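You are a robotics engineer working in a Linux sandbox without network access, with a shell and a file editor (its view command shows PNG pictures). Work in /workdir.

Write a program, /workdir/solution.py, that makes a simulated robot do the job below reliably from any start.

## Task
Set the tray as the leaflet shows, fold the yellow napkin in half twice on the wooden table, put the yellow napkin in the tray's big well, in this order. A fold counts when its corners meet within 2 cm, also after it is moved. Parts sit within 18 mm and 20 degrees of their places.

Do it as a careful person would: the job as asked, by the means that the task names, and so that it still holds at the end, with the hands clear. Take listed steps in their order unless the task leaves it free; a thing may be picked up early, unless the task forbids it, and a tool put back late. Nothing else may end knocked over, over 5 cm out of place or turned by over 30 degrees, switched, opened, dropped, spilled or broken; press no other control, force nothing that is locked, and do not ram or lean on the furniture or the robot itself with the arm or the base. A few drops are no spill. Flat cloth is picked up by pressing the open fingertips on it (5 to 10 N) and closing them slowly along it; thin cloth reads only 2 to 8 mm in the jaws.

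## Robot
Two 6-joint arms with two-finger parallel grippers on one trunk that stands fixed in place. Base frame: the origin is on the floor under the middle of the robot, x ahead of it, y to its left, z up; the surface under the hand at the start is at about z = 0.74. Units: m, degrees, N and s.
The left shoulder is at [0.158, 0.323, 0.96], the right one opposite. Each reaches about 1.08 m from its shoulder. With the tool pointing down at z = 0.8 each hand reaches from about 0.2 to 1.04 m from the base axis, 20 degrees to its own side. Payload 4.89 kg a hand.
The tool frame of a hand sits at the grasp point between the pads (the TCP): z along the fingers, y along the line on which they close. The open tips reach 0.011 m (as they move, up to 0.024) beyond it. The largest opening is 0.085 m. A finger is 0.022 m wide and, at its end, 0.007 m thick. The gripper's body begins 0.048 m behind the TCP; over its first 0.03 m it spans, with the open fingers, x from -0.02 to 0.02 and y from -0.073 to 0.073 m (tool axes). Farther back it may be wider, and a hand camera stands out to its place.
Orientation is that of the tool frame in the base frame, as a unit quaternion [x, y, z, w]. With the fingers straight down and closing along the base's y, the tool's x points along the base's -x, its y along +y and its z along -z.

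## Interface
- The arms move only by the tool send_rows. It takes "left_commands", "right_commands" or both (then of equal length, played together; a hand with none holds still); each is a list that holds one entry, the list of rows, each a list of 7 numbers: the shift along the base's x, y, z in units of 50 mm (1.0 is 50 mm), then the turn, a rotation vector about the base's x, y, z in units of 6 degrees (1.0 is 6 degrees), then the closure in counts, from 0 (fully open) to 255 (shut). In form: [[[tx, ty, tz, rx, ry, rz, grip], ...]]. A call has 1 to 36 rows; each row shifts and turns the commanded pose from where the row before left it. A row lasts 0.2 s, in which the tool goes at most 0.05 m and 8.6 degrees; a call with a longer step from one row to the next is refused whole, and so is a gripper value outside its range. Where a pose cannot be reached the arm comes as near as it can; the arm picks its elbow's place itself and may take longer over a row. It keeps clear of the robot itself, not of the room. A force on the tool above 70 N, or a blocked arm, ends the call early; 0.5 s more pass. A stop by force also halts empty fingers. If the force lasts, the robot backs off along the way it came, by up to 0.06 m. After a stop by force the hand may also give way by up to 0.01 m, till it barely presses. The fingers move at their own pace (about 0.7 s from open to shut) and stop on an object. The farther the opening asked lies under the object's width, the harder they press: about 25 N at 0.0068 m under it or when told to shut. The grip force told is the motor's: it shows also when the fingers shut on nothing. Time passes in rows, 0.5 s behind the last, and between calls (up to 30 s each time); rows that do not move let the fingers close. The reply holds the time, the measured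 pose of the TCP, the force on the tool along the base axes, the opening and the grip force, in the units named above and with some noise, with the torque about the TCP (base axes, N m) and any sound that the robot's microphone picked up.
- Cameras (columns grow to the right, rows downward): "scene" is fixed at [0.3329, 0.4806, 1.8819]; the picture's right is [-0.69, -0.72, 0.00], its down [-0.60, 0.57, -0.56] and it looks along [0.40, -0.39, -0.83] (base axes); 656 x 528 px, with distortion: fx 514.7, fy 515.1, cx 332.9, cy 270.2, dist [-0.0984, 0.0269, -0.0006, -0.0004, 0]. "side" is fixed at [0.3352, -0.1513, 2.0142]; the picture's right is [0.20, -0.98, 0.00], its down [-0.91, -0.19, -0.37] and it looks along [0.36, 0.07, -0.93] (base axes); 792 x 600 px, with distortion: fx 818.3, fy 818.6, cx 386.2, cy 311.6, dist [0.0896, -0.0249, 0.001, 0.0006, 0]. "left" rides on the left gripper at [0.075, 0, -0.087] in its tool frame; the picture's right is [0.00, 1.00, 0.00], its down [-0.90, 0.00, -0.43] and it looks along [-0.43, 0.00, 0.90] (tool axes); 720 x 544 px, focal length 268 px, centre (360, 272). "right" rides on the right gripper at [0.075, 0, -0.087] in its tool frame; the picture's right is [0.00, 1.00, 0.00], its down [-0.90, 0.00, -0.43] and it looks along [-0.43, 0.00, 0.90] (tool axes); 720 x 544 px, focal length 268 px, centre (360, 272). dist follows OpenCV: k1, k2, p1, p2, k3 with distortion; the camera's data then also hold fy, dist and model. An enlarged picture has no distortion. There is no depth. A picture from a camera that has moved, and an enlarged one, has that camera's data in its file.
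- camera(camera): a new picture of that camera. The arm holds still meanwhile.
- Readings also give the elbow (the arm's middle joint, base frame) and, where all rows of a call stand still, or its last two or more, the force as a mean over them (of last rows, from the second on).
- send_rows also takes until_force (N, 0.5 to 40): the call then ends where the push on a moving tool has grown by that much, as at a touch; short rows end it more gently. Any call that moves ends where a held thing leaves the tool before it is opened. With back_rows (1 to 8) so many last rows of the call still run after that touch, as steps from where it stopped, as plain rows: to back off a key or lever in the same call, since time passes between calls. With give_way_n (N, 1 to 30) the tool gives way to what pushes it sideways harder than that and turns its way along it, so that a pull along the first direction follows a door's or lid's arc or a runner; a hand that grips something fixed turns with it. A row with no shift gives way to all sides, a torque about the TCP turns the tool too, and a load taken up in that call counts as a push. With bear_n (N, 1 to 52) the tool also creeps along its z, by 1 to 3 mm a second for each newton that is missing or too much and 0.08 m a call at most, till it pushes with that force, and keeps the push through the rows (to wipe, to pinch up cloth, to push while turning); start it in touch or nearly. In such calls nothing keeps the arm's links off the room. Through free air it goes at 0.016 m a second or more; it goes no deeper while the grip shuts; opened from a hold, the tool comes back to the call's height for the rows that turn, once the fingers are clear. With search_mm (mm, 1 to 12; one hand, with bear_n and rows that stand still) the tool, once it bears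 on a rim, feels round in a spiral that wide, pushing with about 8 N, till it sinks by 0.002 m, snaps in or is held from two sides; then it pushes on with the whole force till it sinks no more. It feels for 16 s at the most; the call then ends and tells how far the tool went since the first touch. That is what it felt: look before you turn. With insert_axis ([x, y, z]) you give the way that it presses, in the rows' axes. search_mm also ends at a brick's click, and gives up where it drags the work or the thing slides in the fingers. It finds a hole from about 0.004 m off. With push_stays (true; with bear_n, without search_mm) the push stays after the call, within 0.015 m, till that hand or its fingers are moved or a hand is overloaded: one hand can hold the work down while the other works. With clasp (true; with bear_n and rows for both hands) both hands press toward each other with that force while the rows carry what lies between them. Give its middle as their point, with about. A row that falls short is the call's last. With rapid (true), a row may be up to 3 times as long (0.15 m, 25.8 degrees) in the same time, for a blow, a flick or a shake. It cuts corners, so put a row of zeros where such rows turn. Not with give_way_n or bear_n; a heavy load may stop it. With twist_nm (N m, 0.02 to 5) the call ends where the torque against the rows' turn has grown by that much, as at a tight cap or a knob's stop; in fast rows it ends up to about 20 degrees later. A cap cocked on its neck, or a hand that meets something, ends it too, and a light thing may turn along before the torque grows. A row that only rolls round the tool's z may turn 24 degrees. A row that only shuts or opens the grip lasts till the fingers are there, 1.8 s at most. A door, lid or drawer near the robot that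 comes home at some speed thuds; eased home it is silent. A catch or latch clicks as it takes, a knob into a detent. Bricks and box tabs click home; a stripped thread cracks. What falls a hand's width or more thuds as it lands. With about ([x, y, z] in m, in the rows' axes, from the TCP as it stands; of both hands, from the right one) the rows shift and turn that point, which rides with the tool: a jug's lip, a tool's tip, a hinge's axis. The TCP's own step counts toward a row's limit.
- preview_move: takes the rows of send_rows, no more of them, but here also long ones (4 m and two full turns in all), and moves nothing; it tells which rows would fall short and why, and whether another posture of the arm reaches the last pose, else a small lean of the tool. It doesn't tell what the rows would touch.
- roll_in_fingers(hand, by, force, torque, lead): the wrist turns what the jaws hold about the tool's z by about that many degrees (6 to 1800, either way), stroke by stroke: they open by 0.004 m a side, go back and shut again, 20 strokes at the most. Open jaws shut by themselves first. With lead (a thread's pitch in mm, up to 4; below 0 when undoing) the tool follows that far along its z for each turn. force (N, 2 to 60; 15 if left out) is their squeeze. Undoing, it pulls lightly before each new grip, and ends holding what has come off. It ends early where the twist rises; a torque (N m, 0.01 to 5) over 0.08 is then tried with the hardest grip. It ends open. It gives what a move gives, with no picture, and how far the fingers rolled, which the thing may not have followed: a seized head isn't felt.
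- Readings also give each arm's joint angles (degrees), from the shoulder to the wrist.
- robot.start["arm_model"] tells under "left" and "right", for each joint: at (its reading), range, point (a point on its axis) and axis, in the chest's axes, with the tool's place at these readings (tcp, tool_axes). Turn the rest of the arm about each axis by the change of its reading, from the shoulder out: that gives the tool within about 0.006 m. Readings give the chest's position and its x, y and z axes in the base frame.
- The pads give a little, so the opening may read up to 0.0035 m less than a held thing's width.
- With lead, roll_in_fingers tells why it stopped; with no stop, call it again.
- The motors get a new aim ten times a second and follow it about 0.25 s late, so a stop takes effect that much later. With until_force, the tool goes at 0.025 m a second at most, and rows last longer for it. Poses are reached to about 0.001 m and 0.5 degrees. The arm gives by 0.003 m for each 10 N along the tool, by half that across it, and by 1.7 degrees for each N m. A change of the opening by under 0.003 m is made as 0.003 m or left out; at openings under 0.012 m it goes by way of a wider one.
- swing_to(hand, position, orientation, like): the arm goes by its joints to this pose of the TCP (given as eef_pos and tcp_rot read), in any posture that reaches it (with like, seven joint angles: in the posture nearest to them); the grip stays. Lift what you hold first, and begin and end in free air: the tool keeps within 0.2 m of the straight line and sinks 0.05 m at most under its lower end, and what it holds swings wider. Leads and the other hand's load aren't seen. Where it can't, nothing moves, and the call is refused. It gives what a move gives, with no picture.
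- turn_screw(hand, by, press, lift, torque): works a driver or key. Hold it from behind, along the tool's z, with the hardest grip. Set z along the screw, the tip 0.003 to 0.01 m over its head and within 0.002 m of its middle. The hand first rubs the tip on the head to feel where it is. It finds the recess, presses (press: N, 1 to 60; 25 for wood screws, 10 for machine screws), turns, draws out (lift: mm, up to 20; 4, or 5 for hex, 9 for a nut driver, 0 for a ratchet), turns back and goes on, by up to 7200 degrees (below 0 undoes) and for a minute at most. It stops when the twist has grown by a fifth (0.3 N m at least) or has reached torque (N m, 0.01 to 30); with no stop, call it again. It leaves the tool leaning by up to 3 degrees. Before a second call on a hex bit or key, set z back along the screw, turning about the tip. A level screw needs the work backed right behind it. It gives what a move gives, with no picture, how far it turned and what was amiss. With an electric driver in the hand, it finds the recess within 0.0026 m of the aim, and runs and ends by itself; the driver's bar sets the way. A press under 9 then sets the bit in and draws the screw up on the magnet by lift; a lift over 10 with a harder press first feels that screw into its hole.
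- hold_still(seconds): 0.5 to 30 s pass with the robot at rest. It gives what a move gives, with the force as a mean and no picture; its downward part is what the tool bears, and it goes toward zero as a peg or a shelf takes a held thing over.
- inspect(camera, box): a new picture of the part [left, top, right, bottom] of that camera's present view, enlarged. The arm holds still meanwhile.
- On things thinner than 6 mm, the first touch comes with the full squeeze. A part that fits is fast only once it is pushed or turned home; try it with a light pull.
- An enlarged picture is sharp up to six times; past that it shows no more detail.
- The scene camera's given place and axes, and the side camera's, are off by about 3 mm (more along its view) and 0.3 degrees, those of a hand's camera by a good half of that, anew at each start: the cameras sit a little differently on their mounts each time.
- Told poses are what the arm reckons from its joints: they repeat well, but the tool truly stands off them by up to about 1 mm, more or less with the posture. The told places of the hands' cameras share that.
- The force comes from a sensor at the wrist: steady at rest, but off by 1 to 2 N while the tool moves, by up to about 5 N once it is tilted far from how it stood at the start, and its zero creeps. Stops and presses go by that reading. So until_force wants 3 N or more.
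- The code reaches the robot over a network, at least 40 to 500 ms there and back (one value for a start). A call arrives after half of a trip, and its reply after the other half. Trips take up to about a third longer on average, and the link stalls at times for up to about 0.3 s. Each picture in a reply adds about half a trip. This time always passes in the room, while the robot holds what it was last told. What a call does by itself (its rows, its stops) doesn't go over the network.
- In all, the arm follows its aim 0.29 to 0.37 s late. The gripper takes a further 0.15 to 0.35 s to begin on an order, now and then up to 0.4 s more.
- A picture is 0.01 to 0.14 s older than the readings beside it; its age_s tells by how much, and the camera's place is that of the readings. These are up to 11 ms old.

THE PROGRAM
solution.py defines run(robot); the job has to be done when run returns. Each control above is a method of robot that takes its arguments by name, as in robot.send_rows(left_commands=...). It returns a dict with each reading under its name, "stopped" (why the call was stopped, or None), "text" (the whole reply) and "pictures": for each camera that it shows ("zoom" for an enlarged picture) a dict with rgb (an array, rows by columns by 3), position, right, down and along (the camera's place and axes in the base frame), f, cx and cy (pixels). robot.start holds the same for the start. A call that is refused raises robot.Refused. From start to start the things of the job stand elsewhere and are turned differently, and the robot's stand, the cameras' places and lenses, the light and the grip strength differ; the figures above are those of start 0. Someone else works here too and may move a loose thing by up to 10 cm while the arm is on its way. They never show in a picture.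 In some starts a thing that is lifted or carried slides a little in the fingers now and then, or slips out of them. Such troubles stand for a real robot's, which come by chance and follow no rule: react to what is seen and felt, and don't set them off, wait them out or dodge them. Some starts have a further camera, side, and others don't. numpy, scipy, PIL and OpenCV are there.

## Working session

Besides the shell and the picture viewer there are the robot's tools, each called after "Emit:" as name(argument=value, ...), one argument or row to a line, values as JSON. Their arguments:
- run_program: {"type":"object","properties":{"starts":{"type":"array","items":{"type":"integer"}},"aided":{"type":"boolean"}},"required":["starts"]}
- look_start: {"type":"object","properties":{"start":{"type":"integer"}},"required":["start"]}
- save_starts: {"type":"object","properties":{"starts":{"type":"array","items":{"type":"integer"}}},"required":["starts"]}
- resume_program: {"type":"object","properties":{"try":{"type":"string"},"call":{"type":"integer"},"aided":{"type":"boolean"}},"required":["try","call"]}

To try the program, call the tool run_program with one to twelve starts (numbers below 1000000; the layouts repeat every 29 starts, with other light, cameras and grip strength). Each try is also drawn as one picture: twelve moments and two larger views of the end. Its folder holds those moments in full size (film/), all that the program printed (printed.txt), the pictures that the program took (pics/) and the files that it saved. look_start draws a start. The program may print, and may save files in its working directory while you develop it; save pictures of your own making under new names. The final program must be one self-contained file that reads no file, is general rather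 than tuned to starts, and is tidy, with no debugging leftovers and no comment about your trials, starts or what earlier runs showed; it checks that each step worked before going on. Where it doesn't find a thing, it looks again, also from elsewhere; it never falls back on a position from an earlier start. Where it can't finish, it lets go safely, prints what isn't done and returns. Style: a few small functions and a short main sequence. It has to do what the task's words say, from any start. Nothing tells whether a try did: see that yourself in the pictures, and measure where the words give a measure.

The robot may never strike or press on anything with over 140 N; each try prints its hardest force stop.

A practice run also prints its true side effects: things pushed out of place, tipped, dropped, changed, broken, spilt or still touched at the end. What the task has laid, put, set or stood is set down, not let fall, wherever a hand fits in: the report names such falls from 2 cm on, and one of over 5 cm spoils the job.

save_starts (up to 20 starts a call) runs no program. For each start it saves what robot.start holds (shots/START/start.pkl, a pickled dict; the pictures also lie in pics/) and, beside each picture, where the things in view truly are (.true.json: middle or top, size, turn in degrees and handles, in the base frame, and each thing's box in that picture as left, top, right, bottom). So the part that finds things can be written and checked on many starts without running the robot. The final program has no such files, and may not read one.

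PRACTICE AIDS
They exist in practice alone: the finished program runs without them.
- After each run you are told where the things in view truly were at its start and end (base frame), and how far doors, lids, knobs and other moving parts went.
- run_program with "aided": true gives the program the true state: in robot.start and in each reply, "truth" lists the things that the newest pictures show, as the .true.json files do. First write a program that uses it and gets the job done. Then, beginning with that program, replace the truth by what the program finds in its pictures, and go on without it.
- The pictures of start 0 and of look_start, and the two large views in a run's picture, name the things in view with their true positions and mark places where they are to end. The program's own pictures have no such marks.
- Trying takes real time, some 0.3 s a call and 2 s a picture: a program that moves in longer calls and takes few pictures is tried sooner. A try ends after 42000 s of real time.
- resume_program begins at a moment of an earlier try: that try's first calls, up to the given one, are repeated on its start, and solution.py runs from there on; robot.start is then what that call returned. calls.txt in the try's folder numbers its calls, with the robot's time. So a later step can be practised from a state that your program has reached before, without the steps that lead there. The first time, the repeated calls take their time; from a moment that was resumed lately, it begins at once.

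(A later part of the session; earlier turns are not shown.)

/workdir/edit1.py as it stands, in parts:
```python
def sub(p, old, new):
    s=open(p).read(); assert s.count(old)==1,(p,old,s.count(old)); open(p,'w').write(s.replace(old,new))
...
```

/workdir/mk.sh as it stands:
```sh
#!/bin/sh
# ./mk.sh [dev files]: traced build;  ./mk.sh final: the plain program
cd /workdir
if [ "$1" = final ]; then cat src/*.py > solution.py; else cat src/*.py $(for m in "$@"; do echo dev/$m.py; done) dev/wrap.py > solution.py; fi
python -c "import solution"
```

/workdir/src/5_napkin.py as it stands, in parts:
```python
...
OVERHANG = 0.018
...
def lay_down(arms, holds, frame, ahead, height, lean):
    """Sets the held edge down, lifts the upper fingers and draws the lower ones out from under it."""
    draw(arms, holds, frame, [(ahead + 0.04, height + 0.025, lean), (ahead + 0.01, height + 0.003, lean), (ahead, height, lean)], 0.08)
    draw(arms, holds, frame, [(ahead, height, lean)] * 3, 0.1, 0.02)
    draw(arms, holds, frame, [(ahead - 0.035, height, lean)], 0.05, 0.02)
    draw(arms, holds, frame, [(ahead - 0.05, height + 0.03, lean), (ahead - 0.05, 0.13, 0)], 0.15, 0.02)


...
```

```bash
cd /workdir; cat src/5_napkin.py src/6_main.py; cat dev/wrap.py; cat nt.sh fe.py pv.py
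```

```text
# ---------------------------------------------------------------- folding the napkin
# To take an edge flat, the hands slide it a little over the table's edge and close on its faces.

SIDE = 0.312
OVERHANG = 0.018
INSET = 0.019
SIDES = {"left": 1, "right": -1}


class Cloth(View):
    """A view redrawn as a map of the table top, in which the napkin's checks are joined to one patch."""
    STEP, ORIGIN = 0.002, np.array([-0.06, -0.585])

    def __init__(self, room, view):
        def disc(size):
            return cv2.getStructuringElement(cv2.MORPH_ELLIPSE, (size, size))

        self.place, self.focal, self.table = view.place, view.focal, room.table
        cells = np.moveaxis(np.mgrid[:320, :586], 0, -1) * self.STEP + self.ORIGIN
        points = lifted(from_frame(room.table, cells), TABLE_Z + 0.002)
        free = (cells[..., 0] > 0.003) & (room.from_leaflet(points.reshape(-1, 3)).reshape(cells.shape[:2]) > 0.005)
        seen = view.at("seen", points)
        checks = cv2.morphologyEx(np.uint8((view.at("checks", points) * seen > 0.5) & free), cv2.MORPH_OPEN, disc(3))
        patch = np.uint8((view.at("cloth", points) * seen > 0.5) & free) & cv2.dilate(checks, disc(29)) | checks
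        patch = cv2.morphologyEx(cv2.medianBlur(patch, 3), cv2.MORPH_OPEN, np.ones((3, 3)))
        patch = cv2.morphologyEx(patch, cv2.MORPH_CLOSE, disc(19))
        self.maps = {"seen": seen, "cloth": np.float32(patch)}
        rims = cv2.findContours(cv2.morphologyEx(patch, cv2.MORPH_OPEN, disc(7)), cv2.RETR_EXTERNAL, cv2.CHAIN_APPROX_NONE)[0]
        rim = max(rims, key=cv2.contourArea, default=np.zeros((0, 1, 2), int))
        self.rim = points[rim[:, 0, 1], rim[:, 0, 0], :2]

    def at(self, colour, points):
        cells = (to_frame(self.table, points) - self.ORIGIN) / self.STEP
        return map_coordinates(self.maps[colour], np.moveaxis(cells, -1, 0), order=1)

    def widened(self, margin):
        return self.rim + margin * (self.rim - self.rim.mean(0)) / norm(self.rim - self.rim.mean(0))[:, None]

    def lies_still(self, later):
        """Whether the napkin's rim fits a later view here about as well as anywhere near."""
        shifts = grid(np.zeros(2), 0.1, 0.01)
        inner, outer = (self.widened(margin)[::4] + shifts[:, None] for margin in (-0.01, 0.01))
        seen = later.at("seen", inner) * later.at("seen", outer)
        fits = ((later.at("cloth", inner) - later.at("cloth", outer)) * seen).sum(1) / (seen.sum(1) + 10)
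        return fits[norm(shifts) < 0.012].max() > max(0.2, fits.max() - 0.15)

    def corners(self):
        """The right-angled corners with their scores; the cloth lies between a corner's yaw and its left."""
        places = np.concatenate([lifted(self.rim[::2], yaw) for yaw in range(0, 360, 10)])
        scores, found = CORNER.score([self], places, TABLE_Z, CORNER.blur), []
        while scores.max() > 0.5:
            found.append(CORNER.refine([self], places[scores.argmax()]))
            scores[norm(places[:, :2] - places[scores.argmax(), :2]) < 0.04] = 0
        return [(place, score) for place, score in found if score > CORNER.good]


def look_at_napkin(room, height):
    """A view that shows the whole napkin."""
    for aim in (room.napkin, *(from_frame(room.table, spot) for spot in ((0.15, 0.1), (0.15, 0.4), (0.15, -0.25)))):
        for _ in range(4):
            cloth = Cloth(room, room.look(aim, height, yaw=room.table[2]))
            if len(cloth.rim) < 130:
                break
            low, high = np.percentile(to_frame(room.table, cloth.rim), [0, 100], axis=0)
            room.napkin = from_frame(room.table, (low + high) / 2)
            if (cloth.at("seen", cloth.widened(0.012)) < 0.5).sum() < 3:
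                return cloth
            height = min(height + 0.08, 0.44)
            aim = room.napkin - max(0.0, (high[0] - low[0]) / 2 - 0.3 * height) * unit(room.table[2])
    raise Trouble("the napkin was not found")


def packet(rim, yaw):
    """The box round a folded napkin: its place, turned about like yaw, and its size ahead and to the left."""
    turn = cv2.minAreaRect(rim.astype(np.float32))[2]
    frame = np.array([0.0, 0.0, yaw + wrap(turn - yaw, 90)])
    low, high = np.percentile(to_frame(frame, rim), [2, 98], axis=0)
    return np.array([*from_frame(frame, (low + high) / 2), frame[2]]), high - low


def near_edge(views, edge, length, reach):
    """The true place and length of the napkin's edge that lies about here; None if a corner of it does not show."""
    ends = []
    for view, side in zip(views, SIDES.values()):
        points = grid(from_frame(edge, [0, side * length / 2]), reach, 0.004)
        place, score = CORNER.find([view], points, yaws=edge[2] - 45 - 45 * side + np.arange(-20, 21, 10))
        if score < CORNER.good:
            return None
        ends.append(place[:2])
    turn = wrap(bearing(ends[1] - ends[0]) + 90 - edge[2])
    if abs(turn) < 12 and abs(norm(ends[1] - ends[0]) - length) < 0.025:
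        return np.array([*np.mean(ends, 0), edge[2] + turn]), norm(ends[1] - ends[0])
    return None


def fingertips(arms, hand, place, point):
    """The pose with the shut fingertips on the table at this point of a place, leaning as far as the arm needs it."""
    xy = from_frame(place, point)
    for lean in range(0, 37, 2):
        pose = tip_pose(xy, TABLE_Z, place[2], lean * unit(arms.outward(hand, xy)), 0.0)
        if arms.reaches(hand, pose):
            break
    return pose


def drag(arms, presses, places):
    """Draws the pressing fingertips along as the frame of their points goes through the places."""
    places = np.concatenate([np.linspace(a, b, 7)[1:] for a, b in zip(places, places[1:])])
    ways = {hand: [fingertips(arms, hand, place, point) for place in places] for hand, point in presses.items()}
    arms.move({hand: [shifted(pose, arms.pose(hand)[2] - way[0][2]) for pose in way] for hand, way in ways.items()}, 0.07, bear_n=5)


def slide(room, cloth, presses, places):
    """Presses on the cloth at points given in a frame of its own, and takes that frame through the places."""
    arms = room.arms
    poses = {hand: fingertips(arms, hand, places[0], point) for hand, point in presses.items()}
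    approach(room, {hand: shifted(pose, 0.08) for hand, pose in poses.items()}, 0.0)
    if not all(cloth.lies_still(Cloth(room, arms.view(hand))) for hand in poses):
        raise Trouble("the napkin has moved")
    arms.go({hand: [shifted(pose, 0.016)] for hand, pose in poses.items()}, 0.12)
    for hand, pose in poses.items():
        arms.move({hand: [shifted(pose, -0.005)]}, 0.02, until_force=4)
    drag(arms, presses, places)
    room.napkin = from_frame(places[-1], to_frame(places[0], room.napkin))


def overhang(room, bench, cloth, presses, places, length, reach):
    """Slides an edge of the napkin up to the table's, measures it and draws it this far over; returns the bench there and its length."""
    arms, short = room.arms, moved(bench, 0.025)
    slide(room, cloth, presses, [*places, short])
    eyes = [min(presses, key=lambda hand: norm(presses[hand] - np.array([0, side * length / 2]))) for side in SIDES.values()]
    views = {hand: Cloth(room, arms.view(hand)) for hand in sorted(set(eyes))}
    found = near_edge([views[hand] for hand in eyes], short, length, 0.03)
    if not found and norm(places[0][:2] - short[:2]) > 0.03:
        raise Trouble("the napkin's edge did not come along straight")
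    edge, length = found or (short, length)
    bench, slack = moved(bench, 0, to_frame(bench, edge)[1]), SIDE - length if length > 0.7 * SIDE else 0.0
    presses = {hand: to_frame(edge, from_frame(short, point)) + [0, SIDES[hand] * slack / 2] for hand, point in presses.items()}
    drag(arms, presses, [edge, moved(bench, -reach)])
    arms.rise(presses)
    return bench, length + slack


def approach(room, poses, opening):
    """Brings one hand, or both in turn, to these poses."""
    order = sorted(poses, key=lambda hand: norm(room.arms.pose(hand)[:3] - poses[hand][:3]))
    room.make_way(order[0])
    for hand in order:
        room.travel(hand, poses[hand], opening)


def elbow_room(room, hand, points, reach):
    """How far these points lie inside the part of the table where the hand can work."""
    ahead, left = to_frame(room.table, points).T
    return np.min([reach - norm(points - room.arms.base[hand][:2]), ahead - 0.015, 0.56 - ahead, 0.56 - left,
                   room.from_leaflet(lifted(points, TABLE_Z)) - 0.04, to_frame(room.tray, points)[:, 1] - 0.14], 0)


def slide_plan(room, rim, found):
    """The hand, corner and goal of the slide that spreads the napkin and brings two of its corners into reach."""
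    plans = []
    for (corner, score), hand in product(found, HANDS):
        start, tail = corner[:2] + 0.03 * unit(corner[2] + 45), rim[norm(rim - corner[:2]).argmax()]
        goals = room.spots(0.015, 0.03)
        goals = goals[norm(goals - tail) > max(1.36 * SIDE, norm(start - tail) + 0.01)]
        half = (goals - tail) / norm(goals - tail)[:, None] * SIDE / np.sqrt(2)
        square = [goals - 0.865 * half + side for side in (half, half @ [[0, 1], [-1, 0]], -half, half @ [[0, -1], [1, 0]])]
        pairs = [np.min([elbow_room(room, "left", left, 0.93), elbow_room(room, "right", right, 0.925),
                         (left - right) @ unit(room.table[2] + 90) - 0.12], 0) for left, right in zip(square, square[1:] + square[:1])]
        track = np.min([elbow_room(room, hand, start + share * (goals - start), 0.99) for share in np.linspace(0, 1, 6)], 0)
        worth = np.minimum(np.max(pairs, 0), 0.04) + 0.3 * score - 0.1 * norm(goals - start) + np.minimum(track, 0.01)
        worth[(track < -0.005) | (to_frame(room.table, goals - half)[:, 0] < 0.17)] = -np.inf
        if len(goals):
            plans.append((worth.max(), hand, start, goals[worth.argmax()]))
    worth, *plan = max(plans, key=lambda plan: plan[0], default=[-np.inf])
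    if worth == -np.inf:
        raise Trouble("no corner of the napkin can be pulled")
    return plan


def end_presses(length):
    return {hand: (0.034, side * (length / 2 - 0.027)) for hand, side in SIDES.items()}


def free_edge(room, found):
    """The middle, looking into the cloth, and the length of a whole edge that lies straight and in reach; else None."""
    edges = []
    for (left, first), (right, second) in product(found, found):
        along, length = bearing(right[:2] - left[:2]), norm(right[:2] - left[:2])
        edge = np.array([*(left[:2] + right[:2]) / 2, room.table[2] + wrap(along + 90 - room.table[2])])
        if (min(first, second) > 0.8 and -0.025 < length - SIDE < 0.016 and abs(edge[2] - room.table[2]) < 75
                and max(abs(wrap(left[2] - along)), abs(wrap(right[2] - 90 - along))) < 14
                and all(elbow_room(room, hand, from_frame(edge, [point]), 1.0) > -0.01 for hand, point in end_presses(length).items())):
            edges.append((first + second - 5 * abs(length - SIDE), edge, length))
    return max(edges, key=lambda edge: edge[0])[1:] if edges else None


def workplace(room):
    """The point of the table's near edge at which neither arm is cramped or overstretched."""
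    def awkward(place):
        near = [norm(from_frame(place, [-0.26, 0.14 * side]) - room.arms.base[hand][:2]) for hand, side in SIDES.items()]
        far = [norm(from_frame(place, [0.2, 0.06 * side]) - room.arms.base[hand][:2]) for hand, side in SIDES.items()]
        return max(far) - 2 * min(*near, 0.43)

    place = min((moved(room.table, 0, left) for left in np.arange(0.02, 0.3, 0.01)), key=awkward)
    for height in (0.22, 0.3):
        edge, score = EDGE.refine([room.look(from_frame(place, [0.06, 0]), height, yaw=place[2])], place)
        if score > EDGE.good:
            return moved(edge, 0, to_frame(edge, place)[1])
    raise Trouble("the table's edge was not found")


@dataclass
class Hold:
    """A hand's hold on the napkin's near edge: how far to the left, and how far its fingers point inward."""
    hand: str
    left: float
    splay: float

    def pose(self, frame, ahead, height, lean, width=0.0):
        """The pose that leans ahead and has the inner edge of the lower fingertip at this point of the frame."""
        side = SIDES[self.hand]
        turn = Rotation.from_euler("xyz", [-self.splay * side, -lean, frame[2]], degrees=True) * rotation([0, 0, 0, -90 * side, 0, 0])
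        tip = turn.apply([0, -side * width / 2, tip_length(width)])
        return pose_of([*from_frame(frame, [ahead, self.left]), TABLE_Z + height] - tip, turn)


def draw(arms, holds, frame, way, speed, width=0.0, **options):
    """Takes the holds along a way of (ahead, height, least lean), leaning farther where an arm needs it."""
    def pose(hold, ahead, height, least):
        poses = [hold.pose(frame, ahead, height, lean, width) for lean in range(least, max(least, 60) + 1, 5)]
        return next((pose for pose in poses if arms.reaches(hold.hand, pose)), poses[-1])

    stopped = arms.move({hold.hand: [pose(hold, *point) for point in way] for hold in holds}, speed, width, **options)
    if stopped and not options:
        raise Trouble(stopped)


def scoop(room, bench, holds):
    """Lifts the overhanging edge on the lower fingers and closes on it."""
    arms, width, lean = room.arms, 0.056, 74
    approach(room, {hold.hand: hold.pose(bench, -0.02, 0.1, 0, width) for hold in holds}, width)
    gap = 0.002 + 0.011 * np.sin(np.radians(holds[0].splay))
    draw(arms, holds, bench, [(-0.06, 0.04, lean), (-0.045, -0.032, lean), (-0.015, -0.032, lean)], 0.12, width)
    draw(arms, holds, bench, [(-gap, -0.032, lean)], 0.02, width, until_force=5)
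    draw(arms, holds, bench, [(-gap, -0.022, lean), (-gap - 0.002, -0.012, lean), (-gap - 0.002, 0.001, lean)], 0.03, width)
    steps = np.linspace(width, 0, 9)
    arms.send({hold.hand: [((hold.pose(bench, 0, 0, lean, b) - hold.pose(bench, 0, 0, lean, a))[:3], np.zeros(3), max(0.0, b - 0.012))
                           for a, b in zip(steps, [*steps[1:], 0.0])] for hold in holds})
    if not all(0.0007 < arms.width(hold.hand) < 0.012 for hold in holds):
        raise Trouble("the napkin's edge was not caught")


def lay_down(arms, holds, frame, ahead, height, lean):
    """Sets the held edge down, lifts the upper fingers and draws the lower ones out from under it."""
    draw(arms, holds, frame, [(ahead + 0.04, height + 0.025, lean), (ahead + 0.01, height + 0.003, lean), (ahead, height, lean)], 0.08)
    draw(arms, holds, frame, [(ahead, height, lean)] * 3, 0.1, 0.02)
    draw(arms, holds, frame, [(ahead - 0.035, height, lean)], 0.05, 0.02)
    draw(arms, holds, frame, [(ahead - 0.05, height + 0.03, lean), (ahead - 0.05, 0.13, 0)], 0.15, 0.02)


def fold(room, bench, length):
    """Lets the napkin hang, lays its lower half on the table and the held corners back on the other two."""
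    arms, doubled = room.arms, length < 0.7 * SIDE
    holds = [Hold(hand, side * (length / 2 - INSET), 12 if doubled else 0) for hand, side in SIDES.items()]
    scoop(room, bench, holds)
    draw(arms, holds, bench, [(0.01, 0.04, 70)], 0.15)
    for _ in range(3):
        draw(arms, holds, bench, [(0.08, 0.2, 20), (0.05, 0.32, 10), (0.012, 0.32, 10)], 0.15)
        draw(arms, holds, bench, [(0.047, 0.285, 10), (0.112, 0.255, 15), (0.187, 0.2, 20),
                                  (0.217, 0.13, 25), (0.212, 0.08, 25), (0.162, 0.06, 25)], 0.12)
        found = near_edge([Cloth(room, arms.view(hand)) for hand in SIDES], moved(bench, 0.04), length, 0.04)
        if found:
            break
    edge, lower = found or (moved(bench, 0.03), length)
    if doubled:
        edge = moved(edge, 0, (length - lower) / 2)
    lay_down(arms, holds, edge, OVERHANG, 0.016 if doubled else 0.011, 55)
    room.napkin = from_frame(edge, [SIDE / 4, 0])


def halve(room, bench, cloth):
    """Folds the napkin once; while no edge of it lies free, spreads it by a corner instead."""
    found = cloth.corners()
    free = free_edge(room, found)
    if free:
        edge, length = free
        fold(room, *overhang(room, bench, cloth, end_presses(length), [edge], length, OVERHANG))
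    else:
        hand, start, goal = slide_plan(room, cloth.rim, found)
        slide(room, cloth, {hand: (0, 0)}, lifted(np.array([start, goal]), room.arms.outward(hand, start)))
        room.arms.rise([hand])
        room.napkin = goal + 0.2 * unit(bearing(cloth.rim.mean(0) - goal))


def quarter(room, bench, cloth):
    """Turns the halved napkin's left end toward the table's edge and folds it again."""
    place, size = packet(cloth.rim, bench[2])
    if size[0] > size[1]:
        place, size = place + [0, 0, 90], size[::-1]
    pivot = from_frame(bench, [0.025 + size[1] / 2, 0])
    middles = [place, *(np.array([*pivot, yaw]) for yaw in np.linspace(place[2], bench[2] + 90, 7)[:-1])]
    ends = [moved(middle, 0, size[1] / 2, -90) for middle in middles]
    fold(room, *overhang(room, bench, cloth, {"left": (0.045, 0), "right": (size[1] - 0.055, 0)}, ends, size[0], OVERHANG))


def lay_in_well(room, bench, cloth):
    """Lifts the folded napkin by its four corners and lays it out along the diagonal of the big well."""
    arms, (place, size) = room.arms, packet(cloth.rim, bench[2])
    follow_tray(room, room.look(room.tray[:2], 0.36, "right"))
    bench, length = overhang(room, bench, cloth, {"right": (0.05, 0)}, [moved(place, -size[0] / 2)], size[1], 0.024)
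    hold = Hold("right", 0.026 - length / 2, 20)
    scoop(room, bench, [hold])
    draw(arms, [hold], bench, [(0.01, 0.04, 70), (0.05, 0.12, 40)], 0.12)
    hold.splay -= 45
    draw(arms, [hold], bench, [(0.08, 0.23, 0)], 0.12)
    hold.left, well = 0.01, moved(room.tray, WELL, 0, -45)
    draw(arms, [hold], well, [(0.1, 0.23, 0)], 0.15)
    draw(arms, [hold], well, [(0.11, 0.18, 0), (0.07, 0.137, 15)], 0.1)
    lay_down(arms, [hold], well, -0.072, 0.02, 40)
    room.napkin = well[:2]


def draw_in(room, cloth, brink):
    """Slides a napkin that hangs over the table's edge at these points back onto the table."""
    low, high = np.percentile(to_frame(room.table, brink)[:, 1], [0, 100])
    edge = moved(room.table, 0, (low + high) / 2)
    presses = end_presses(high - low) if high - low > 0.25 else {room.nearer_hand(edge[:2]): (0.035, 0)}
    slide(room, cloth, presses, [edge, moved(edge, 0.06)])
    room.arms.rise(presses)


def folds_in(room, rim):
    """How often the napkin is folded in half, by its shape."""
    size = packet(rim, room.tray[2])[1]
    if cv2.contourArea(rim.astype(np.float32)) < 0.86 * size.prod() or abs(min(size) - SIDE / 2) > 0.025:
        return 0
    return 2 if abs(max(size) - SIDE / 2) < 0.03 else int(abs(max(size) - SIDE) < 0.03)


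def fold_and_lay(room):
    """Folds the napkin twice and lays it in the well, looking after each step at what is left to do."""
    bench, tried = workplace(room), 0
    for _ in range(18):
        cloth = look_at_napkin(room, 0.24 if tried > 1 else 0.34)
        folds, brink = folds_in(room, cloth.rim), cloth.rim[to_frame(room.table, cloth.rim)[:, 0] < 0.005]
        if tried > 2 and room.ground(room.napkin) > TABLE_Z:
            if folds == 2 and norm(room.napkin - from_frame(room.tray, [WELL, 0])) < 0.035:
                return
            raise Trouble("the napkin does not lie neatly in the well")
        folds = folds if folds <= tried else 0
        try:
            if len(brink) > 10:
                draw_in(room, cloth, brink)
            else:
                tried = max(tried, folds + 1)
                (halve, quarter, lay_in_well)[folds](room, bench, cloth)
        except Trouble as trouble:
            print("Trying again:", trouble)
            room.let_go()
    raise Trouble("the napkin could not be " + ("folded", "folded a second time", "laid in the well")[folds])


# ---------------------------------------------------------------- the job

def run(robot):
    room = Room(robot)
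    steps = [("find the things", Room.survey),
             ("set the tray", set_tray),
             ("fold the napkin twice and put it in the big well", fold_and_lay),
             ("see that the tray is still set", set_tray)]
    for done, (_, step) in enumerate(steps):
        try:
            step(room)
        except (Trouble, robot.Refused) as trouble:
            room.let_go()
            print(f"Stopped, as {trouble}. Not done:", "; ".join(text for text, _ in steps[done:]))
            return
    print("The tray is set and the folded napkin lies in its big well.")


import pickle, time, traceback, sys
NAMES = dict(saucer='small saucer', glass='small pudding glass', pot='crumb pot', rest='spoon rest', lid='crumb pot lid', spoon='red sundae spoon')
class Spy:
    def __init__(s, robot):
        s.r, s.start, s.Refused, s.log, s.T, s.n, s.t = robot, robot.start, robot.Refused, [], {}, 0, 0
        s.f = open('trace.txt', 'w'); s.take(robot.start)
    def take(s, r):
        for t in r.get('truth', []): s.T[t['name']] = t
    def say(s, *a): print(f'[{s.n} {s.t}]', *a, file=s.f, flush=True)
    def send_rows(s, **k):
        s.n += 1; r = s.r.send_rows(**k); s.t = r['time_s']
        if r['stopped'] and 'as much as was asked' not in r['stopped']: s.say('STOP', r['stopped'])
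        for l in r['text'].split('\n'):
            if 'out of reach' in l or 'sound' in l or 'heard' in l: s.say(l)
        return r
    def camera(s, camera):
        s.n += 1; r = s.r.camera(camera=camera); s.take(r); p = dict(r['pictures'][camera])
        p['rgb'] = cv2.imencode('.jpg', p['rgb'], [cv2.IMWRITE_JPEG_QUALITY, 97, cv2.IMWRITE_JPEG_SAMPLING_FACTOR, cv2.IMWRITE_JPEG_SAMPLING_FACTOR_444])[1]
        f = sys._getframe(1); tags = []
        while f and len(tags) < 5: tags.append(f.f_code.co_name); f = f.f_back
        s.log.append(dict(n=s.n, cam=camera, pic=p, truth=r.get('truth'), tag='<'.join(tags[1:])))
        return r
    def __getattr__(s, k): s.n += 1; return getattr(s.r, k)
def terr(name, place):
    t = SPY.T.get(NAMES[name])
    if t is None or place is None: return 'none'
    c = np.array(t['centre'][:2]) - (.028 * unit(t['yaw']) if name == 'spoon' else 0); per = PARTS[name].shape.period
    return f"err {norm(c - place[:2]) * 1000:.1f}" + (f"/{wrap(t['yaw'] - place[2], per):.0f}" if per else '') + f" foot {t['foot_top_z'][0]} tilt {t['tilt']}"
gs = lambda g: g and f'{g.name} {g.hand} {g.turn} {g.pitch} {g.roll}'
def traced(f, fmt):
    def g(*a, **k):
        r = f(*a, **k); SPY.say(f.__name__, fmt(r, *a)); return r
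    return g
sighted = traced(sighted, lambda r, room, view, name, place, foot: f"{name} {terr(name, r)} shift {0 if r is None else norm(r[:2] - place[:2]) * 1000:.1f} score {room.parts[name].shape.refine([view], place if r is None else r, foot)[1]:.2f} foot {foot:.3f}")
pick = traced(pick, lambda r, room, grip: f"{gs(grip)} {r} width {room.arms.width(grip.hand)}")
carry = traced(carry, lambda r, room, grip, aim, foot: f"{grip.name} to {aim.round(3).tolist()} {foot} true {SPY.T.get(NAMES[grip.name], {}).get('centre')} tilt {SPY.T.get(NAMES[grip.name], {}).get('tilt')}")
direct_plan0 = direct_plan
relay_plan = traced(relay_plan, lambda r, room, name: f"{gs(r[0])} {r[1]}")
Room.survey = traced(Room.survey, lambda r, room: f"tray {room.tray.round(3)} table {to_frame(room.tray, room.table).round(3)} {room.table[2] - room.tray[2]:.1f} leaflet {to_frame(room.tray, room.leaflet).round(3)} " + ' '.join(n + ' ' + terr(n, p).split(' foot')[0] for n, p in room.places.items()))
draw_nearer = traced(draw_nearer, lambda r, room, name: f'{name} {room.places[name].round(3)}')
Room.seek = traced(Room.seek, lambda r, room, name, *a: f'{name} state {[p is room.parts[name] for p in [PARTS[name], *TOPPLED.get(name, [])]].index(True)} foot {room.feet[name]} {terr(name, room.places[name])}')
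job = run; AIDED = [False]
def run(robot):
    global SPY
    AIDED[0] = 'truth' in robot.start
    SPY = Spy(robot); t0 = time.time()
    try: job(SPY)
    except Exception: SPY.say(traceback.format_exc()); print('CRASH', traceback.format_exc()[-300:])
    finally: SPY.say('real', round(time.time() - t0)); pickle.dump(SPY.log, open('log.pkl', 'wb'))
seat = traced(seat, lambda r, arms, hand, pose, rec: f"{((arms.pose(hand) - pose)[:3] * 1000).round(1)}")
def ntruth(room=None):
    t = next((t for k, t in SPY.T.items() if 'napkin' in k and 'own_corners' in t), None)
    if t is None: return ''
    C = np.array(t['own_corners']); d = lambda i, j: round(norm(C[i] - C[j]) * 1000)
    return f"C {(np.c_[to_frame(ROOM[0].table, C), C[:, 2] - .74] * 1000).round().astype(int).tolist()} 03:{d(0,3)} 12:{d(1,2)} 01:{d(0,1)} 32:{d(3,2)} 02:{d(0,2)} 13:{d(1,3)} top {t['top_z']}"
ROOM = []
_ri = Room.__init__
def _init(self, robot): _ri(self, robot); ROOM.append(self)
Room.__init__ = _init
tf = lambda p: [*(to_frame(ROOM[0].table, p) * 1000).round().astype(int).tolist(), round(wrap(p[2] - ROOM[0].table[2]))]
def short():
    t = next((t for k, t in SPY.T.items() if 'napkin' in k and 'own_corners' in t), None)
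    if t is None: return ''
    C = np.array(t['own_corners']); return str((np.c_[to_frame(ROOM[0].table, C), C[:, 2] - .74] * 1000).round().astype(int).tolist())
if 'look_at_napkin' in globals():
    look_at_napkin = traced(look_at_napkin, lambda r, room, *a: f'{folds_in(room, r.rim)} {tf(packet(r.rim, room.tray[2])[0])} {(packet(r.rim, room.tray[2])[1] * 1000).round().astype(int).tolist()} {cv2.contourArea(r.rim.astype(np.float32)) / packet(r.rim, room.tray[2])[1].prod():.2f} ' + ntruth())
    Cloth.corners = traced(Cloth.corners, lambda r, *a: ' '.join(f'{tf(p)}:{s:.2f}' for p, s in r))
    def dbg(room, hand, tag=''):
        v = room.arms.view(hand); SPY.say(tag, short(), [round(room.arms.width(h) * 1000, 1) for h in HANDS]); return v
    slide = traced(slide, lambda r, room, rim, presses, places: f'{"".join(h[0] for h in presses)} {tf(places[0])} {tf(places[-1])}')
    workplace = traced(workplace, lambda r, room: f'{tf(r)}')
    near_edge = traced(near_edge, lambda r, *a: (f'{tf(r[0])} {r[1] * 1000:.0f} ' if r else 'NONE ') + short())
    scoop = traced(scoop, lambda r, room, bench, holds: dbg(room, holds[-1].hand, 'held') if AIDED[0] else 0)
    _lg = Room.let_go
    def _let_go(room): SPY.say('RETRY', sys.exc_info()[1], [round(room.arms.width(h) * 1000, 1) for h in HANDS], short()); _lg(room)
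    Room.let_go = _let_go
#!/bin/sh
# napkin trace: run, first line, last line
sed -n '/workplace/,$p' runs/$1/trace.txt | grep -v '\] scoop\|\] corners\|\] slide' | sed 's/look_at_napkin/look/; s/near_edge/edge/; s/, /,/g; s/ top .*//; s/^\[\([0-9]*\) [0-9.]*\]/\1/' | cut -c1-170 | sed -n "${2:-1},${3:-30}p"
import sys,re,ast,glob,numpy as np
for d in sorted(sum((glob.glob(f'runs/{r}_*') for r in sys.argv[1:]),[])):
    held=None; out=[]
    for l in open(d+'/trace.txt'):
        m=re.search(r'(\[\[.*?\]\])',l)
        if not m: continue
        C=np.array(ast.literal_eval(m.group(1)))
        if 'near_edge' in l: E=C
        if '] held' in l: held=C
        if 'look_at_napkin' in l and held is not None:
            k=l.split('look_at_napkin ')[1][0]
            if C[:,1].mean()<-200: out.append(f'well spread u{np.ptp(C[:,0])} v{np.ptp(C[:,1])}')
            else:
                top=np.argsort(-E[:,2])[:2]; bot=[i for i in range(4) if i not in top]
                top=sorted(top,key=lambda i:-C[i,1]); bot=sorted(bot,key=lambda i:-C[i,1])
                out.append(f'f{k} '+(str((C[top]-C[bot])[:,:2].tolist()) if k=='1' else f'top {(C[top]-C[bot].mean(0))[:,:2].round().astype(int).tolist()} bot {(C[bot[0]]-C[bot[1]])[:2].tolist()}'))
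            held=None
    print(d[5:],' | '.join(out).replace(', ',','))
"""plain pictures: python pv.py RUN scale S:n,n ..."""
import sys
from lg import *
ims=[]
for a in sys.argv[3:]:
    s,ns=a.split(':'); L={e['n']:e for e in load(f'runs/{sys.argv[1]}_start{s}')}
    for n in ns.split(','): ims.append(label(pic(L[int(n)])['rgb'][60:480,110:610].copy(),f'{s}:{n}'))
sheet(ims,'pics/a.png',4,float(sys.argv[2]))
```

```bash
cd /workdir; python - <<'E'
from edit1 import sub
E
sed -n 1,12p edit1.py | cut -c1-200; ls runs | tail -30 | tr '\n' ' '; nproc
```

```text
def sub(p, old, new):
    s=open(p).read(); assert s.count(old)==1,(p,old,s.count(old)); open(p,'w').write(s.replace(old,new))
def between(p, a, b, new):
    s=open(p).read(); i=s.index(a); j=s.index(b,i) if b else len(s); open(p,'w').write(s[:i]+new+s[j:])
026_start3 026_start4 026_start5 026_start6 026_start9 027_start0 027_start1 027_start12 027_start18 027_start3 027_start4 027_start6 027_start9 028_start9 029_start9 030_start9 031_start9 032_start0 032_start18 032_start2 032_start3 032_start5 032_start6 032_start7 032_start8 033_start18 033_start4 034_start18 035_start18 036_start18 2
```

```bash
cd /workdir; python - <<'E'
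from edit1 import sub
sub('src/5_napkin.py','lay_down(arms, holds, edge, OVERHANG, 0.016','lay_down(arms, holds, edge, OVERHANG - 0.002, 0.016')
E
./mk.sh
```

```text
(no output)
```

Emit:
run_program(
  starts=[7,10,11,14,15,17],
  aided=true,
)

```text
start 7: the program ran to its end; ended at 329 s after 215 calls; force stops 0; side effects: none; picture: runs/037_start7/film.png
truly, at the start (base frame, m): small saucer middle [0.884, 0.115, 0.745], turned -99.0 degrees; small pudding glass middle [0.717, 0.116, 0.774], turned 118.0 degrees; crumb pot middle [0.711, 0.247, 0.757], turned -114.0 degrees; spoon rest middle [0.941, 0.001, 0.746], turned 150.0 degrees; crumb pot lid middle [0.704, 0.368, 0.753], turned -123.0 degrees; red sundae spoon middle [0.896, 0.247, 0.746], turned -15.0 degrees; yellow napkin middle [0.749, -0.118, 0.756], its own corners [[0.782, -0.084, 0.74], [0.838, -0.163, 0.751], [0.749, -0.227, 0.741], [0.674, -0.01, 0.741]], 33% lying open; wooden table top [0.898, -0.095, 0.74], turned -90.0 degrees; tray's big well top [0.753, -0.42, 0.745], turned -90.0 degrees; serving tray middle [0.825, -0.42, 0.749], turned -90.0 degrees
truly, at the end (base frame, m): small saucer middle [0.959, -0.371, 0.749], turned -129.0 degrees; small pudding glass middle [0.958, -0.371, 0.783], turned 73.0 degrees; crumb pot middle [0.959, -0.47, 0.762], turned -149.0 degrees; spoon rest middle [0.895, -0.422, 0.751], turned 89.0 degrees; crumb pot lid middle [0.958, -0.471, 0.787], turned 170.0 degrees; red sundae spoon middle [0.918, -0.291, 0.746], turned 179.0 degrees; yellow napkin middle [0.749, -0.118, 0.756], its own corners [[0.782, -0.084, 0.74], [0.838, -0.163, 0.751], [0.749, -0.227, 0.741], [0.674, -0.01, 0.741]], 33% lying open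; wooden table top [0.898, -0.095, 0.74], turned -90.0 degrees; tray's big well top [0.754, -0.42, 0.745], turned -90.0 degrees; serving tray middle [0.826, -0.42, 0.749], turned -90.0 degrees; tray leaflet middle [1.089, -0.018, 0.873], turned -90.0 degrees
Trying again: stopped in row 20 (right hand): the held thing left the tool; the commanded pose is now the measured one
Stopped, as the spoon could not be brought to its place. Not done: set the tray; fold the napkin twice and put it in the big well; see that the tray is still set

start 10: the program ran to its end; ended at 694 s after 314 calls; force stops 0; side effects: none; picture: runs/037_start10/film.png
truly, at the start (base frame, m): small saucer middle [0.959, 0.057, 0.745], turned 146.0 degrees; small pudding glass middle [0.876, 0.355, 0.774], turned 4.0 degrees; crumb pot middle [0.704, 0.233, 0.757], turned 163.0 degrees; spoon rest middle [0.776, 0.151, 0.746], turned 42.0 degrees; crumb pot lid middle [0.765, 0.314, 0.753], turned 2.0 degrees; red sundae spoon middle [0.947, 0.271, 0.746], turned 0.0 degrees; yellow napkin middle [0.811, -0.113, 0.756], its own corners [[0.835, -0.087, 0.741], [0.876, -0.157, 0.742], [0.804, -0.232, 0.742], [0.748, -0.006, 0.741]], 31% lying open; wooden table top [0.947, -0.095, 0.74], turned -90.0 degrees; tray's big well top [0.803, -0.42, 0.745], turned -90.0 degrees; serving tray middle [0.875, -0.42, 0.749], turned -90.0 degrees
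truly, at the end (base frame, m): small saucer middle [1.001, -0.37, 0.749], turned 102.0 degrees; small pudding glass middle [1.001, -0.37, 0.783], turned -56.0 degrees; crumb pot middle [1.002, -0.47, 0.762], turned 133.0 degrees; spoon rest middle [0.939, -0.42, 0.751], turned 90.0 degrees; crumb pot lid middle [1.001, -0.47, 0.787], turned -43.0 degrees; red sundae spoon middle [0.938, -0.439, 0.76], turned -90.0 degrees; yellow napkin middle [0.802, -0.42, 0.747], its own corners [[0.733, -0.343, 0.747], [0.73, -0.341, 0.746], [0.728, -0.348, 0.752], [0.728, -0.344, 0.747]], 26% lying open; wooden table top [0.947, -0.095, 0.74], turned -90.0 degrees; tray's big well top [0.803, -0.42, 0.745], turned -90.0 degrees; serving tray middle [0.875, -0.42, 0.749], turned -90.0 degrees; tray leaflet middle [1.139, -0.025, 0.873], turned -90.0 degrees
The tray is set and the folded napkin lies in its big well.

start 11: the program ran to its end; ended at 731 s after 332 calls; force stops 0; side effects: none; picture: runs/037_start11/film.png
truly, at the start (base frame, m): small saucer middle [0.855, 0.151, 0.745], turned 163.0 degrees; small pudding glass middle [0.66, 0.266, 0.774], turned -67.0 degrees; crumb pot middle [0.889, 0.403, 0.757], turned 5.0 degrees; spoon rest middle [1.082, 0.323, 0.746], turned -3.0 degrees; crumb pot lid middle [0.772, 0.3, 0.753], turned 92.0 degrees; red sundae spoon middle [0.687, 0.386, 0.746], turned -160.0 degrees; yellow napkin middle [0.772, 0.051, 0.754], its own corners [[0.803, 0.065, 0.741], [0.85, 0.01, 0.745], [0.754, -0.043, 0.74], [0.691, 0.164, 0.741]], 34% lying open; wooden table top [0.898, 0.005, 0.74], turned -90.0 degrees; tray's big well top [0.753, -0.32, 0.745], turned -90.0 degrees; serving tray middle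 [0.825, -0.32, 0.749], turned -90.0 degrees
truly, at the end (base frame, m): small saucer middle [0.959, -0.267, 0.749], turned 148.0 degrees; small pudding glass middle [0.959, -0.266, 0.783], turned -98.0 degrees; crumb pot middle [0.955, -0.367, 0.762], turned -40.0 degrees; spoon rest middle [0.89, -0.318, 0.751], turned -90.0 degrees; crumb pot lid middle [0.955, -0.366, 0.787], turned 32.0 degrees; red sundae spoon middle [0.888, -0.333, 0.76], turned -90.0 degrees; yellow napkin middle [0.755, -0.317, 0.749], its own corners [[0.677, -0.243, 0.749], [0.68, -0.239, 0.748], [0.675, -0.244, 0.749], [0.688, -0.249, 0.75]], 25% lying open; wooden table top [0.898, 0.005, 0.74], turned -90.0 degrees; tray's big well top [0.753, -0.32, 0.745], turned -90.0 degrees; serving tray middle [0.825, -0.32, 0.749], turned -90.0 degrees; tray leaflet middle [1.089, 0.075, 0.873], turned -90.0 degrees
The tray is set and the folded napkin lies in its big well.

start 14: the program ran to its end; ended at 575 s after 264 calls; force stops 0; side effects: none; picture: runs/037_start14/film.png
truly, at the start (base frame, m): small saucer middle [0.667, 0.261, 0.745], turned 100.0 degrees; small pudding glass middle [0.788, 0.355, 0.774], turned -136.0 degrees; crumb pot middle [0.777, 0.248, 0.757], turned 180.0 degrees; spoon rest middle [0.788, 0.149, 0.746], turned 153.0 degrees; crumb pot lid middle [0.661, 0.354, 0.753], turned -61.0 degrees; red sundae spoon middle [0.933, 0.31, 0.746], turned -96.0 degrees; yellow napkin middle [0.816, -0.048, 0.755], its own corners [[0.861, -0.012, 0.741], [0.904, -0.083, 0.752], [0.839, -0.166, 0.741], [0.716, 0.044, 0.741]], 35% lying open; wooden table top [0.897, -0.045, 0.74], turned -90.0 degrees; tray's big well top [0.753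, -0.37, 0.745], turned -90.0 degrees; serving tray middle [0.825, -0.37, 0.749], turned -90.0 degrees
truly, at the end (base frame, m): small saucer middle [0.956, -0.32, 0.749], turned 55.0 degrees; small pudding glass middle [0.957, -0.32, 0.783], turned 164.0 degrees; crumb pot middle [0.957, -0.418, 0.762], turned 150.0 degrees; spoon rest middle [0.892, -0.37, 0.751], turned 90.0 degrees; crumb pot lid middle [0.956, -0.417, 0.787], turned -106.0 degrees; red sundae spoon middle [0.891, -0.388, 0.76], turned -90.0 degrees; yellow napkin middle [0.753, -0.373, 0.748], its own corners [[0.676, -0.301, 0.747], [0.674, -0.291, 0.747], [0.682, -0.291, 0.746], [0.681, -0.313, 0.75]], 26% lying open; wooden table top [0.897, -0.045, 0.74], turned -90.0 degrees; tray's big well top [0.753, -0.37, 0.745], turned -90.0 degrees; serving tray middle [0.825, -0.37, 0.749], turned -90.0 degrees; tray leaflet middle [1.04, -0.019, 0.873], turned -78.0 degrees
The tray is set and the folded napkin lies in its big well.

start 15: the program ran to its end; ended at 629 s after 298 calls; force stops 0; side effects: none; picture: runs/037_start15/film.png
truly, at the start (base frame, m): small saucer middle [1.032, 0.319, 0.745], turned -178.0 degrees; small pudding glass middle [0.921, 0.15, 0.774], turned -76.0 degrees; crumb pot middle [0.713, 0.365, 0.757], turned 63.0 degrees; spoon rest middle [0.814, 0.17, 0.746], turned -58.0 degrees; crumb pot lid middle [0.733, 0.241, 0.753], turned -80.0 degrees; red sundae spoon middle [0.921, 0.355, 0.746], turned -72.0 degrees; yellow napkin middle [0.806, -0.071, 0.754], its own corners [[0.842, -0.03, 0.741], [0.886, -0.108, 0.741], [0.812, -0.158, 0.741], [0.704, 0.016, 0.743]], 37% lying open; wooden table top [0.947, -0.045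, 0.74], turned -90.0 degrees; tray's big well top [0.803, -0.37, 0.745], turned -90.0 degrees; serving tray middle [0.875, -0.37, 0.749], turned -90.0 degrees
truly, at the end (base frame, m): small saucer middle [1.004, -0.322, 0.749], turned 120.0 degrees; small pudding glass middle [1.001, -0.322, 0.785], turned -120.0 degrees; crumb pot middle [1.0, -0.422, 0.762], turned 18.0 degrees; spoon rest middle [0.938, -0.371, 0.751], turned -90.0 degrees; crumb pot lid middle [0.999, -0.422, 0.787], turned -125.0 degrees; red sundae spoon middle [0.939, -0.39, 0.76], turned -90.0 degrees; yellow napkin middle [0.809, -0.37, 0.748], its own corners [[0.738, -0.293, 0.748], [0.737, -0.289, 0.747], [0.735, -0.292, 0.746], [0.741, -0.3, 0.753]], 26% lying open; wooden table top [0.947, -0.045, 0.74], turned -90.0 degrees; tray's big well top [0.803, -0.37, 0.745], turned -90.0 degrees; serving tray middle [0.875, -0.37, 0.749], turned -90.0 degrees; tray leaflet middle [1.119, -0.007, 0.873], turned -84.0 degrees
The tray is set and the folded napkin lies in its big well.

start 17: the program ran to its end; ended at 148 s after 79 calls; force stops 0; side effects: none; picture: runs/037_start17/film.png
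truly, at the start (base frame, m): small saucer middle [0.853, 0.058, 0.745], turned 145.0 degrees; small pudding glass middle [0.73, 0.196, 0.774], turned -103.0 degrees; crumb pot middle [0.649, 0.221, 0.757], turned -90.0 degrees; spoon rest middle [0.881, 0.138, 0.746], turned 4.0 degrees; crumb pot lid middle [0.75, 0.34, 0.753], turned 113.0 degrees; red sundae spoon middle [0.876, 0.291, 0.746], turned 126.0 degrees; yellow napkin middle [0.843, -0.049, 0.757], its own corners [[0.886, -0.023, 0.741], [0.887, -0.109, 0.741], [0.832, -0.15, 0.742], [0.797, 0.073, 0.741]], 31% lying open; wooden table top [0.898, -0.095, 0.74], turned -90.0 degrees; tray's big well top [0.753, -0.42, 0.745], turned -90.0 degrees; serving tray middle [0.825, -0.42, 0.749], turned -90.0 degrees
truly, at the end (base frame, m): small saucer middle [0.956, -0.367, 0.75], turned 114.0 degrees; small pudding glass middle [0.957, -0.366, 0.783], turned -152.0 degrees; crumb pot middle [0.649, 0.221, 0.757], turned -90.0 degrees; spoon rest middle [0.881, 0.138, 0.746], turned 4.0 degrees; crumb pot lid middle [0.75, 0.34, 0.753], turned 113.0 degrees; red sundae spoon middle [0.876, 0.291, 0.746], turned 126.0 degrees; yellow napkin middle [0.843, -0.049, 0.757], its own corners [[0.886, -0.023, 0.741], [0.887, -0.109, 0.741], [0.832, -0.15, 0.742], [0.797, 0.073, 0.741]], 31% lying open; wooden table top [0.898, -0.095, 0.74], turned -90.0 degrees; tray's big well top [0.753, -0.42, 0.745], turned -90.0 degrees; serving tray middle [0.825, -0.42, 0.749], turned -90.0 degrees
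Trying again: the arm fell short
Stopped, as the saucer was not found. Not done: set the tray; fold the napkin twice and put it in the big well; see that the tray is still set
```

```bash
cd /workdir; cut -c1-200 runs/037_start17/trace.txt; echo; tail -45 runs/037_start7/trace.txt | cut -c1-200
```

```text
[9 14.6] survey tray [ 0.823 -0.418 -0.102] table [-0.224  0.319] 0.1 leaflet [0.17  0.391] glass err 3.3 saucer err 3.8 pot err 3.4 rest err 3.3/0 lid err 3.2 spoon err 3.3/1
[12 26.1] sighted saucer err 3.2 foot 0.74 tilt 0 shift 1.1 score 0.97 foot 0.740
[14 27.8] sighted saucer err 3.1 foot 0.74 tilt 0 shift 0.7 score 0.88 foot 0.740
[16 29.4] sighted saucer err 3.8 foot 0.74 tilt 0 shift 1.1 score 0.88 foot 0.740
[17 31.5] pick saucer right 30 10 0 True width 0.0597
[20 37.1] sighted saucer err 3.0 foot 0.844 tilt 1 shift 2.4 score 0.61 foot 0.845
[23 42.1] seat [ 0.1  0.3 -0.1]
[26 45.0] sighted saucer err 2.8 foot 0.745 tilt 0 shift 3.0 score 0.70 foot 0.745
[26 45.0] carry saucer to [0.953, -0.368, 329.898] 0.745 true [0.953, -0.368, 0.75] tilt 0
[28 46.9] sighted saucer err 2.9 foot 0.745 tilt 0 shift 0.8 score 0.68 foot 0.745
[30 51.9] sighted glass err 3.7 foot 0.74 tilt 0 shift 6.5 score 0.77 foot 0.740
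[32 53.2] sighted glass err 3.7 foot 0.74 tilt 0 shift 0.0 score 0.73 foot 0.740
[34 56.7] sighted glass err 3.9 foot 0.74 tilt 0 shift 1.2 score 0.42 foot 0.740
[35 59.0] pick glass right 45 0 0 True width 0.0556
[38 66.2] sighted glass none shift 0.0 score 0.05 foot 0.849
[39 67.9] RETRY the arm fell short [85.2, 49.6] [[286, 76, 1], [287, -10, 1], [232, -51, 2], [197, 172, 1]]
[51 88.9] seek glass state 0 foot 0.749 err 2.6 foot 0.749 tilt 0
[53 90.4] sighted saucer none shift 0.0 score 0.08 foot 0.745
[79 147.4] RETRY the saucer was not found [85.2, 85.2] [[286, 76, 1], [287, -10, 1], [232, -51, 2], [197, 172, 1]]
[79 147.4] real 337

[140 240.1] sighted spoon err 1.9/-0 foot 0.74 tilt 0 shift 0.8 score 0.98 foot 0.740
[142 242.1] sighted spoon err 1.4/-0 foot 0.74 tilt 0 shift 0.5 score 0.99 foot 0.740
[143 244.0] pick spoon right 0 0 0 True width 0.0141
[145 250.4] STOP stopped in row 20 (right hand): the held thing left the tool; the commanded pose is now the measured one
[145 250.4] heard: thud
[145 250.4] RETRY stopped in row 20 (right hand): the held thing left the tool; the commanded pose is now the measured one [85.1, 0.0] [[181, 4, 0], [238, -74, 11], [149, -139, 1], [73, 78, 1]]
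[150 258.2] seek spoon state 0 foot 0.74 err 2.3/0 foot 0.74 tilt 0
[152 260.4] sighted glass err 1.1 foot 0.749 tilt 0 shift 0.0 score 0.55 foot 0.749
[152 260.4] sighted lid err 1.8 foot 0.774 tilt 0 shift 0.8 score 0.54 foot 0.774
[152 260.4] sighted rest err 2.1/1 foot 0.745 tilt 0 shift 2.3 score 0.94 foot 0.745
[154 263.2] sighted spoon err 0.7/0 foot 0.74 tilt 0 shift 1.7 score 0.82 foot 0.740
[156 265.2] sighted spoon err 0.1/0 foot 0.74 tilt 0 shift 0.8 score 0.95 foot 0.740
[159 268.7] pick spoon right 180 0 0 False width 0.0344
[161 270.3] sighted spoon err 0.7/1 foot 0.74 tilt 0 shift 0.0 score 0.87 foot 0.740
[163 272.2] sighted spoon err 0.8/-0 foot 0.74 tilt 0 shift 1.1 score 0.94 foot 0.740
[166 275.7] pick spoon right 180 0 0 False width 0.0344
[168 277.3] sighted spoon err 1.2/0 foot 0.74 tilt 0 shift 0.0 score 0.92 foot 0.740
[170 279.2] sighted spoon err 0.6/0 foot 0.74 tilt 0 shift 1.7 score 0.98 foot 0.740
[173 282.8] pick spoon right 180 0 0 False width 0.0344
[173 282.8] relay_plan spoon right 180 20 0 [6.89828132e-01 1.32248408e-01 2.21250204e+02]
[175 284.9] sighted spoon err 2.0/0 foot 0.74 tilt 0 shift 0.8 score 0.88 foot 0.740
[177 287.0] sighted spoon err 0.5/0 foot 0.74 tilt 0 shift 2.0 score 0.91 foot 0.740
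[180 290.5] pick spoon right 180 20 0 False width 0.0344
[180 290.5] relay_plan spoon right 180 10 0 [6.89828132e-01 1.32248408e-01 2.21250204e+02]
[182 292.4] sighted spoon err 1.1/1 foot 0.74 tilt 0 shift 0.8 score 0.85 foot 0.740
[184 294.5] sighted spoon err 0.6/0 foot 0.74 tilt 0 shift 1.1 score 0.97 foot 0.740
[187 298.0] pick spoon right 180 10 0 False width 0.0344
[187 298.0] relay_plan spoon right 180 10 0 [6.89828132e-01 1.32248408e-01 2.21250204e+02]
[189 299.7] sighted spoon err 1.3/0 foot 0.74 tilt 0 shift 0.5 score 0.86 foot 0.740
[191 301.8] sighted spoon err 0.6/-1 foot 0.74 tilt 0 shift 1.4 score 0.95 foot 0.740
[194 306.1] pick spoon right 180 10 0 False width 0.0344
[194 306.1] relay_plan spoon right 180 10 0 [6.89828132e-01 1.32248408e-01 2.21250204e+02]
[196 307.7] sighted spoon err 1.7/0 foot 0.74 tilt 0 shift 0.0 score 0.87 foot 0.740
[198 309.7] sighted spoon err 0.6/-0 foot 0.74 tilt 0 shift 1.7 score 0.96 foot 0.740
[201 313.4] pick spoon right 180 10 0 False width 0.0344
[201 313.4] relay_plan spoon right 180 10 0 [6.89828132e-01 1.32248408e-01 2.21250204e+02]
[203 315.0] sighted spoon err 1.7/1 foot 0.74 tilt 0 shift 0.0 score 0.90 foot 0.740
[205 317.8] sighted spoon err 0.8/-0 foot 0.74 tilt 0 shift 2.4 score 0.95 foot 0.740
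[208 321.4] pick spoon right 180 10 0 False width 0.0344
[208 321.4] relay_plan spoon right 180 10 0 [6.89828132e-01 1.32248408e-01 2.21250204e+02]
[210 323.0] sighted spoon err 1.4/1 foot 0.74 tilt 0 shift 0.4 score 0.87 foot 0.740
[212 325.0] sighted spoon err 0.6/0 foot 0.74 tilt 0 shift 1.1 score 0.97 foot 0.740
[215 328.5] pick spoon right 180 10 0 False width 0.0344
[215 328.5] RETRY the spoon could not be brought to its place [85.1, 34.4] [[181, 4, 0], [238, -74, 11], [149, -139, 1], [73, 78, 1]]
[215 328.5] real 804
```

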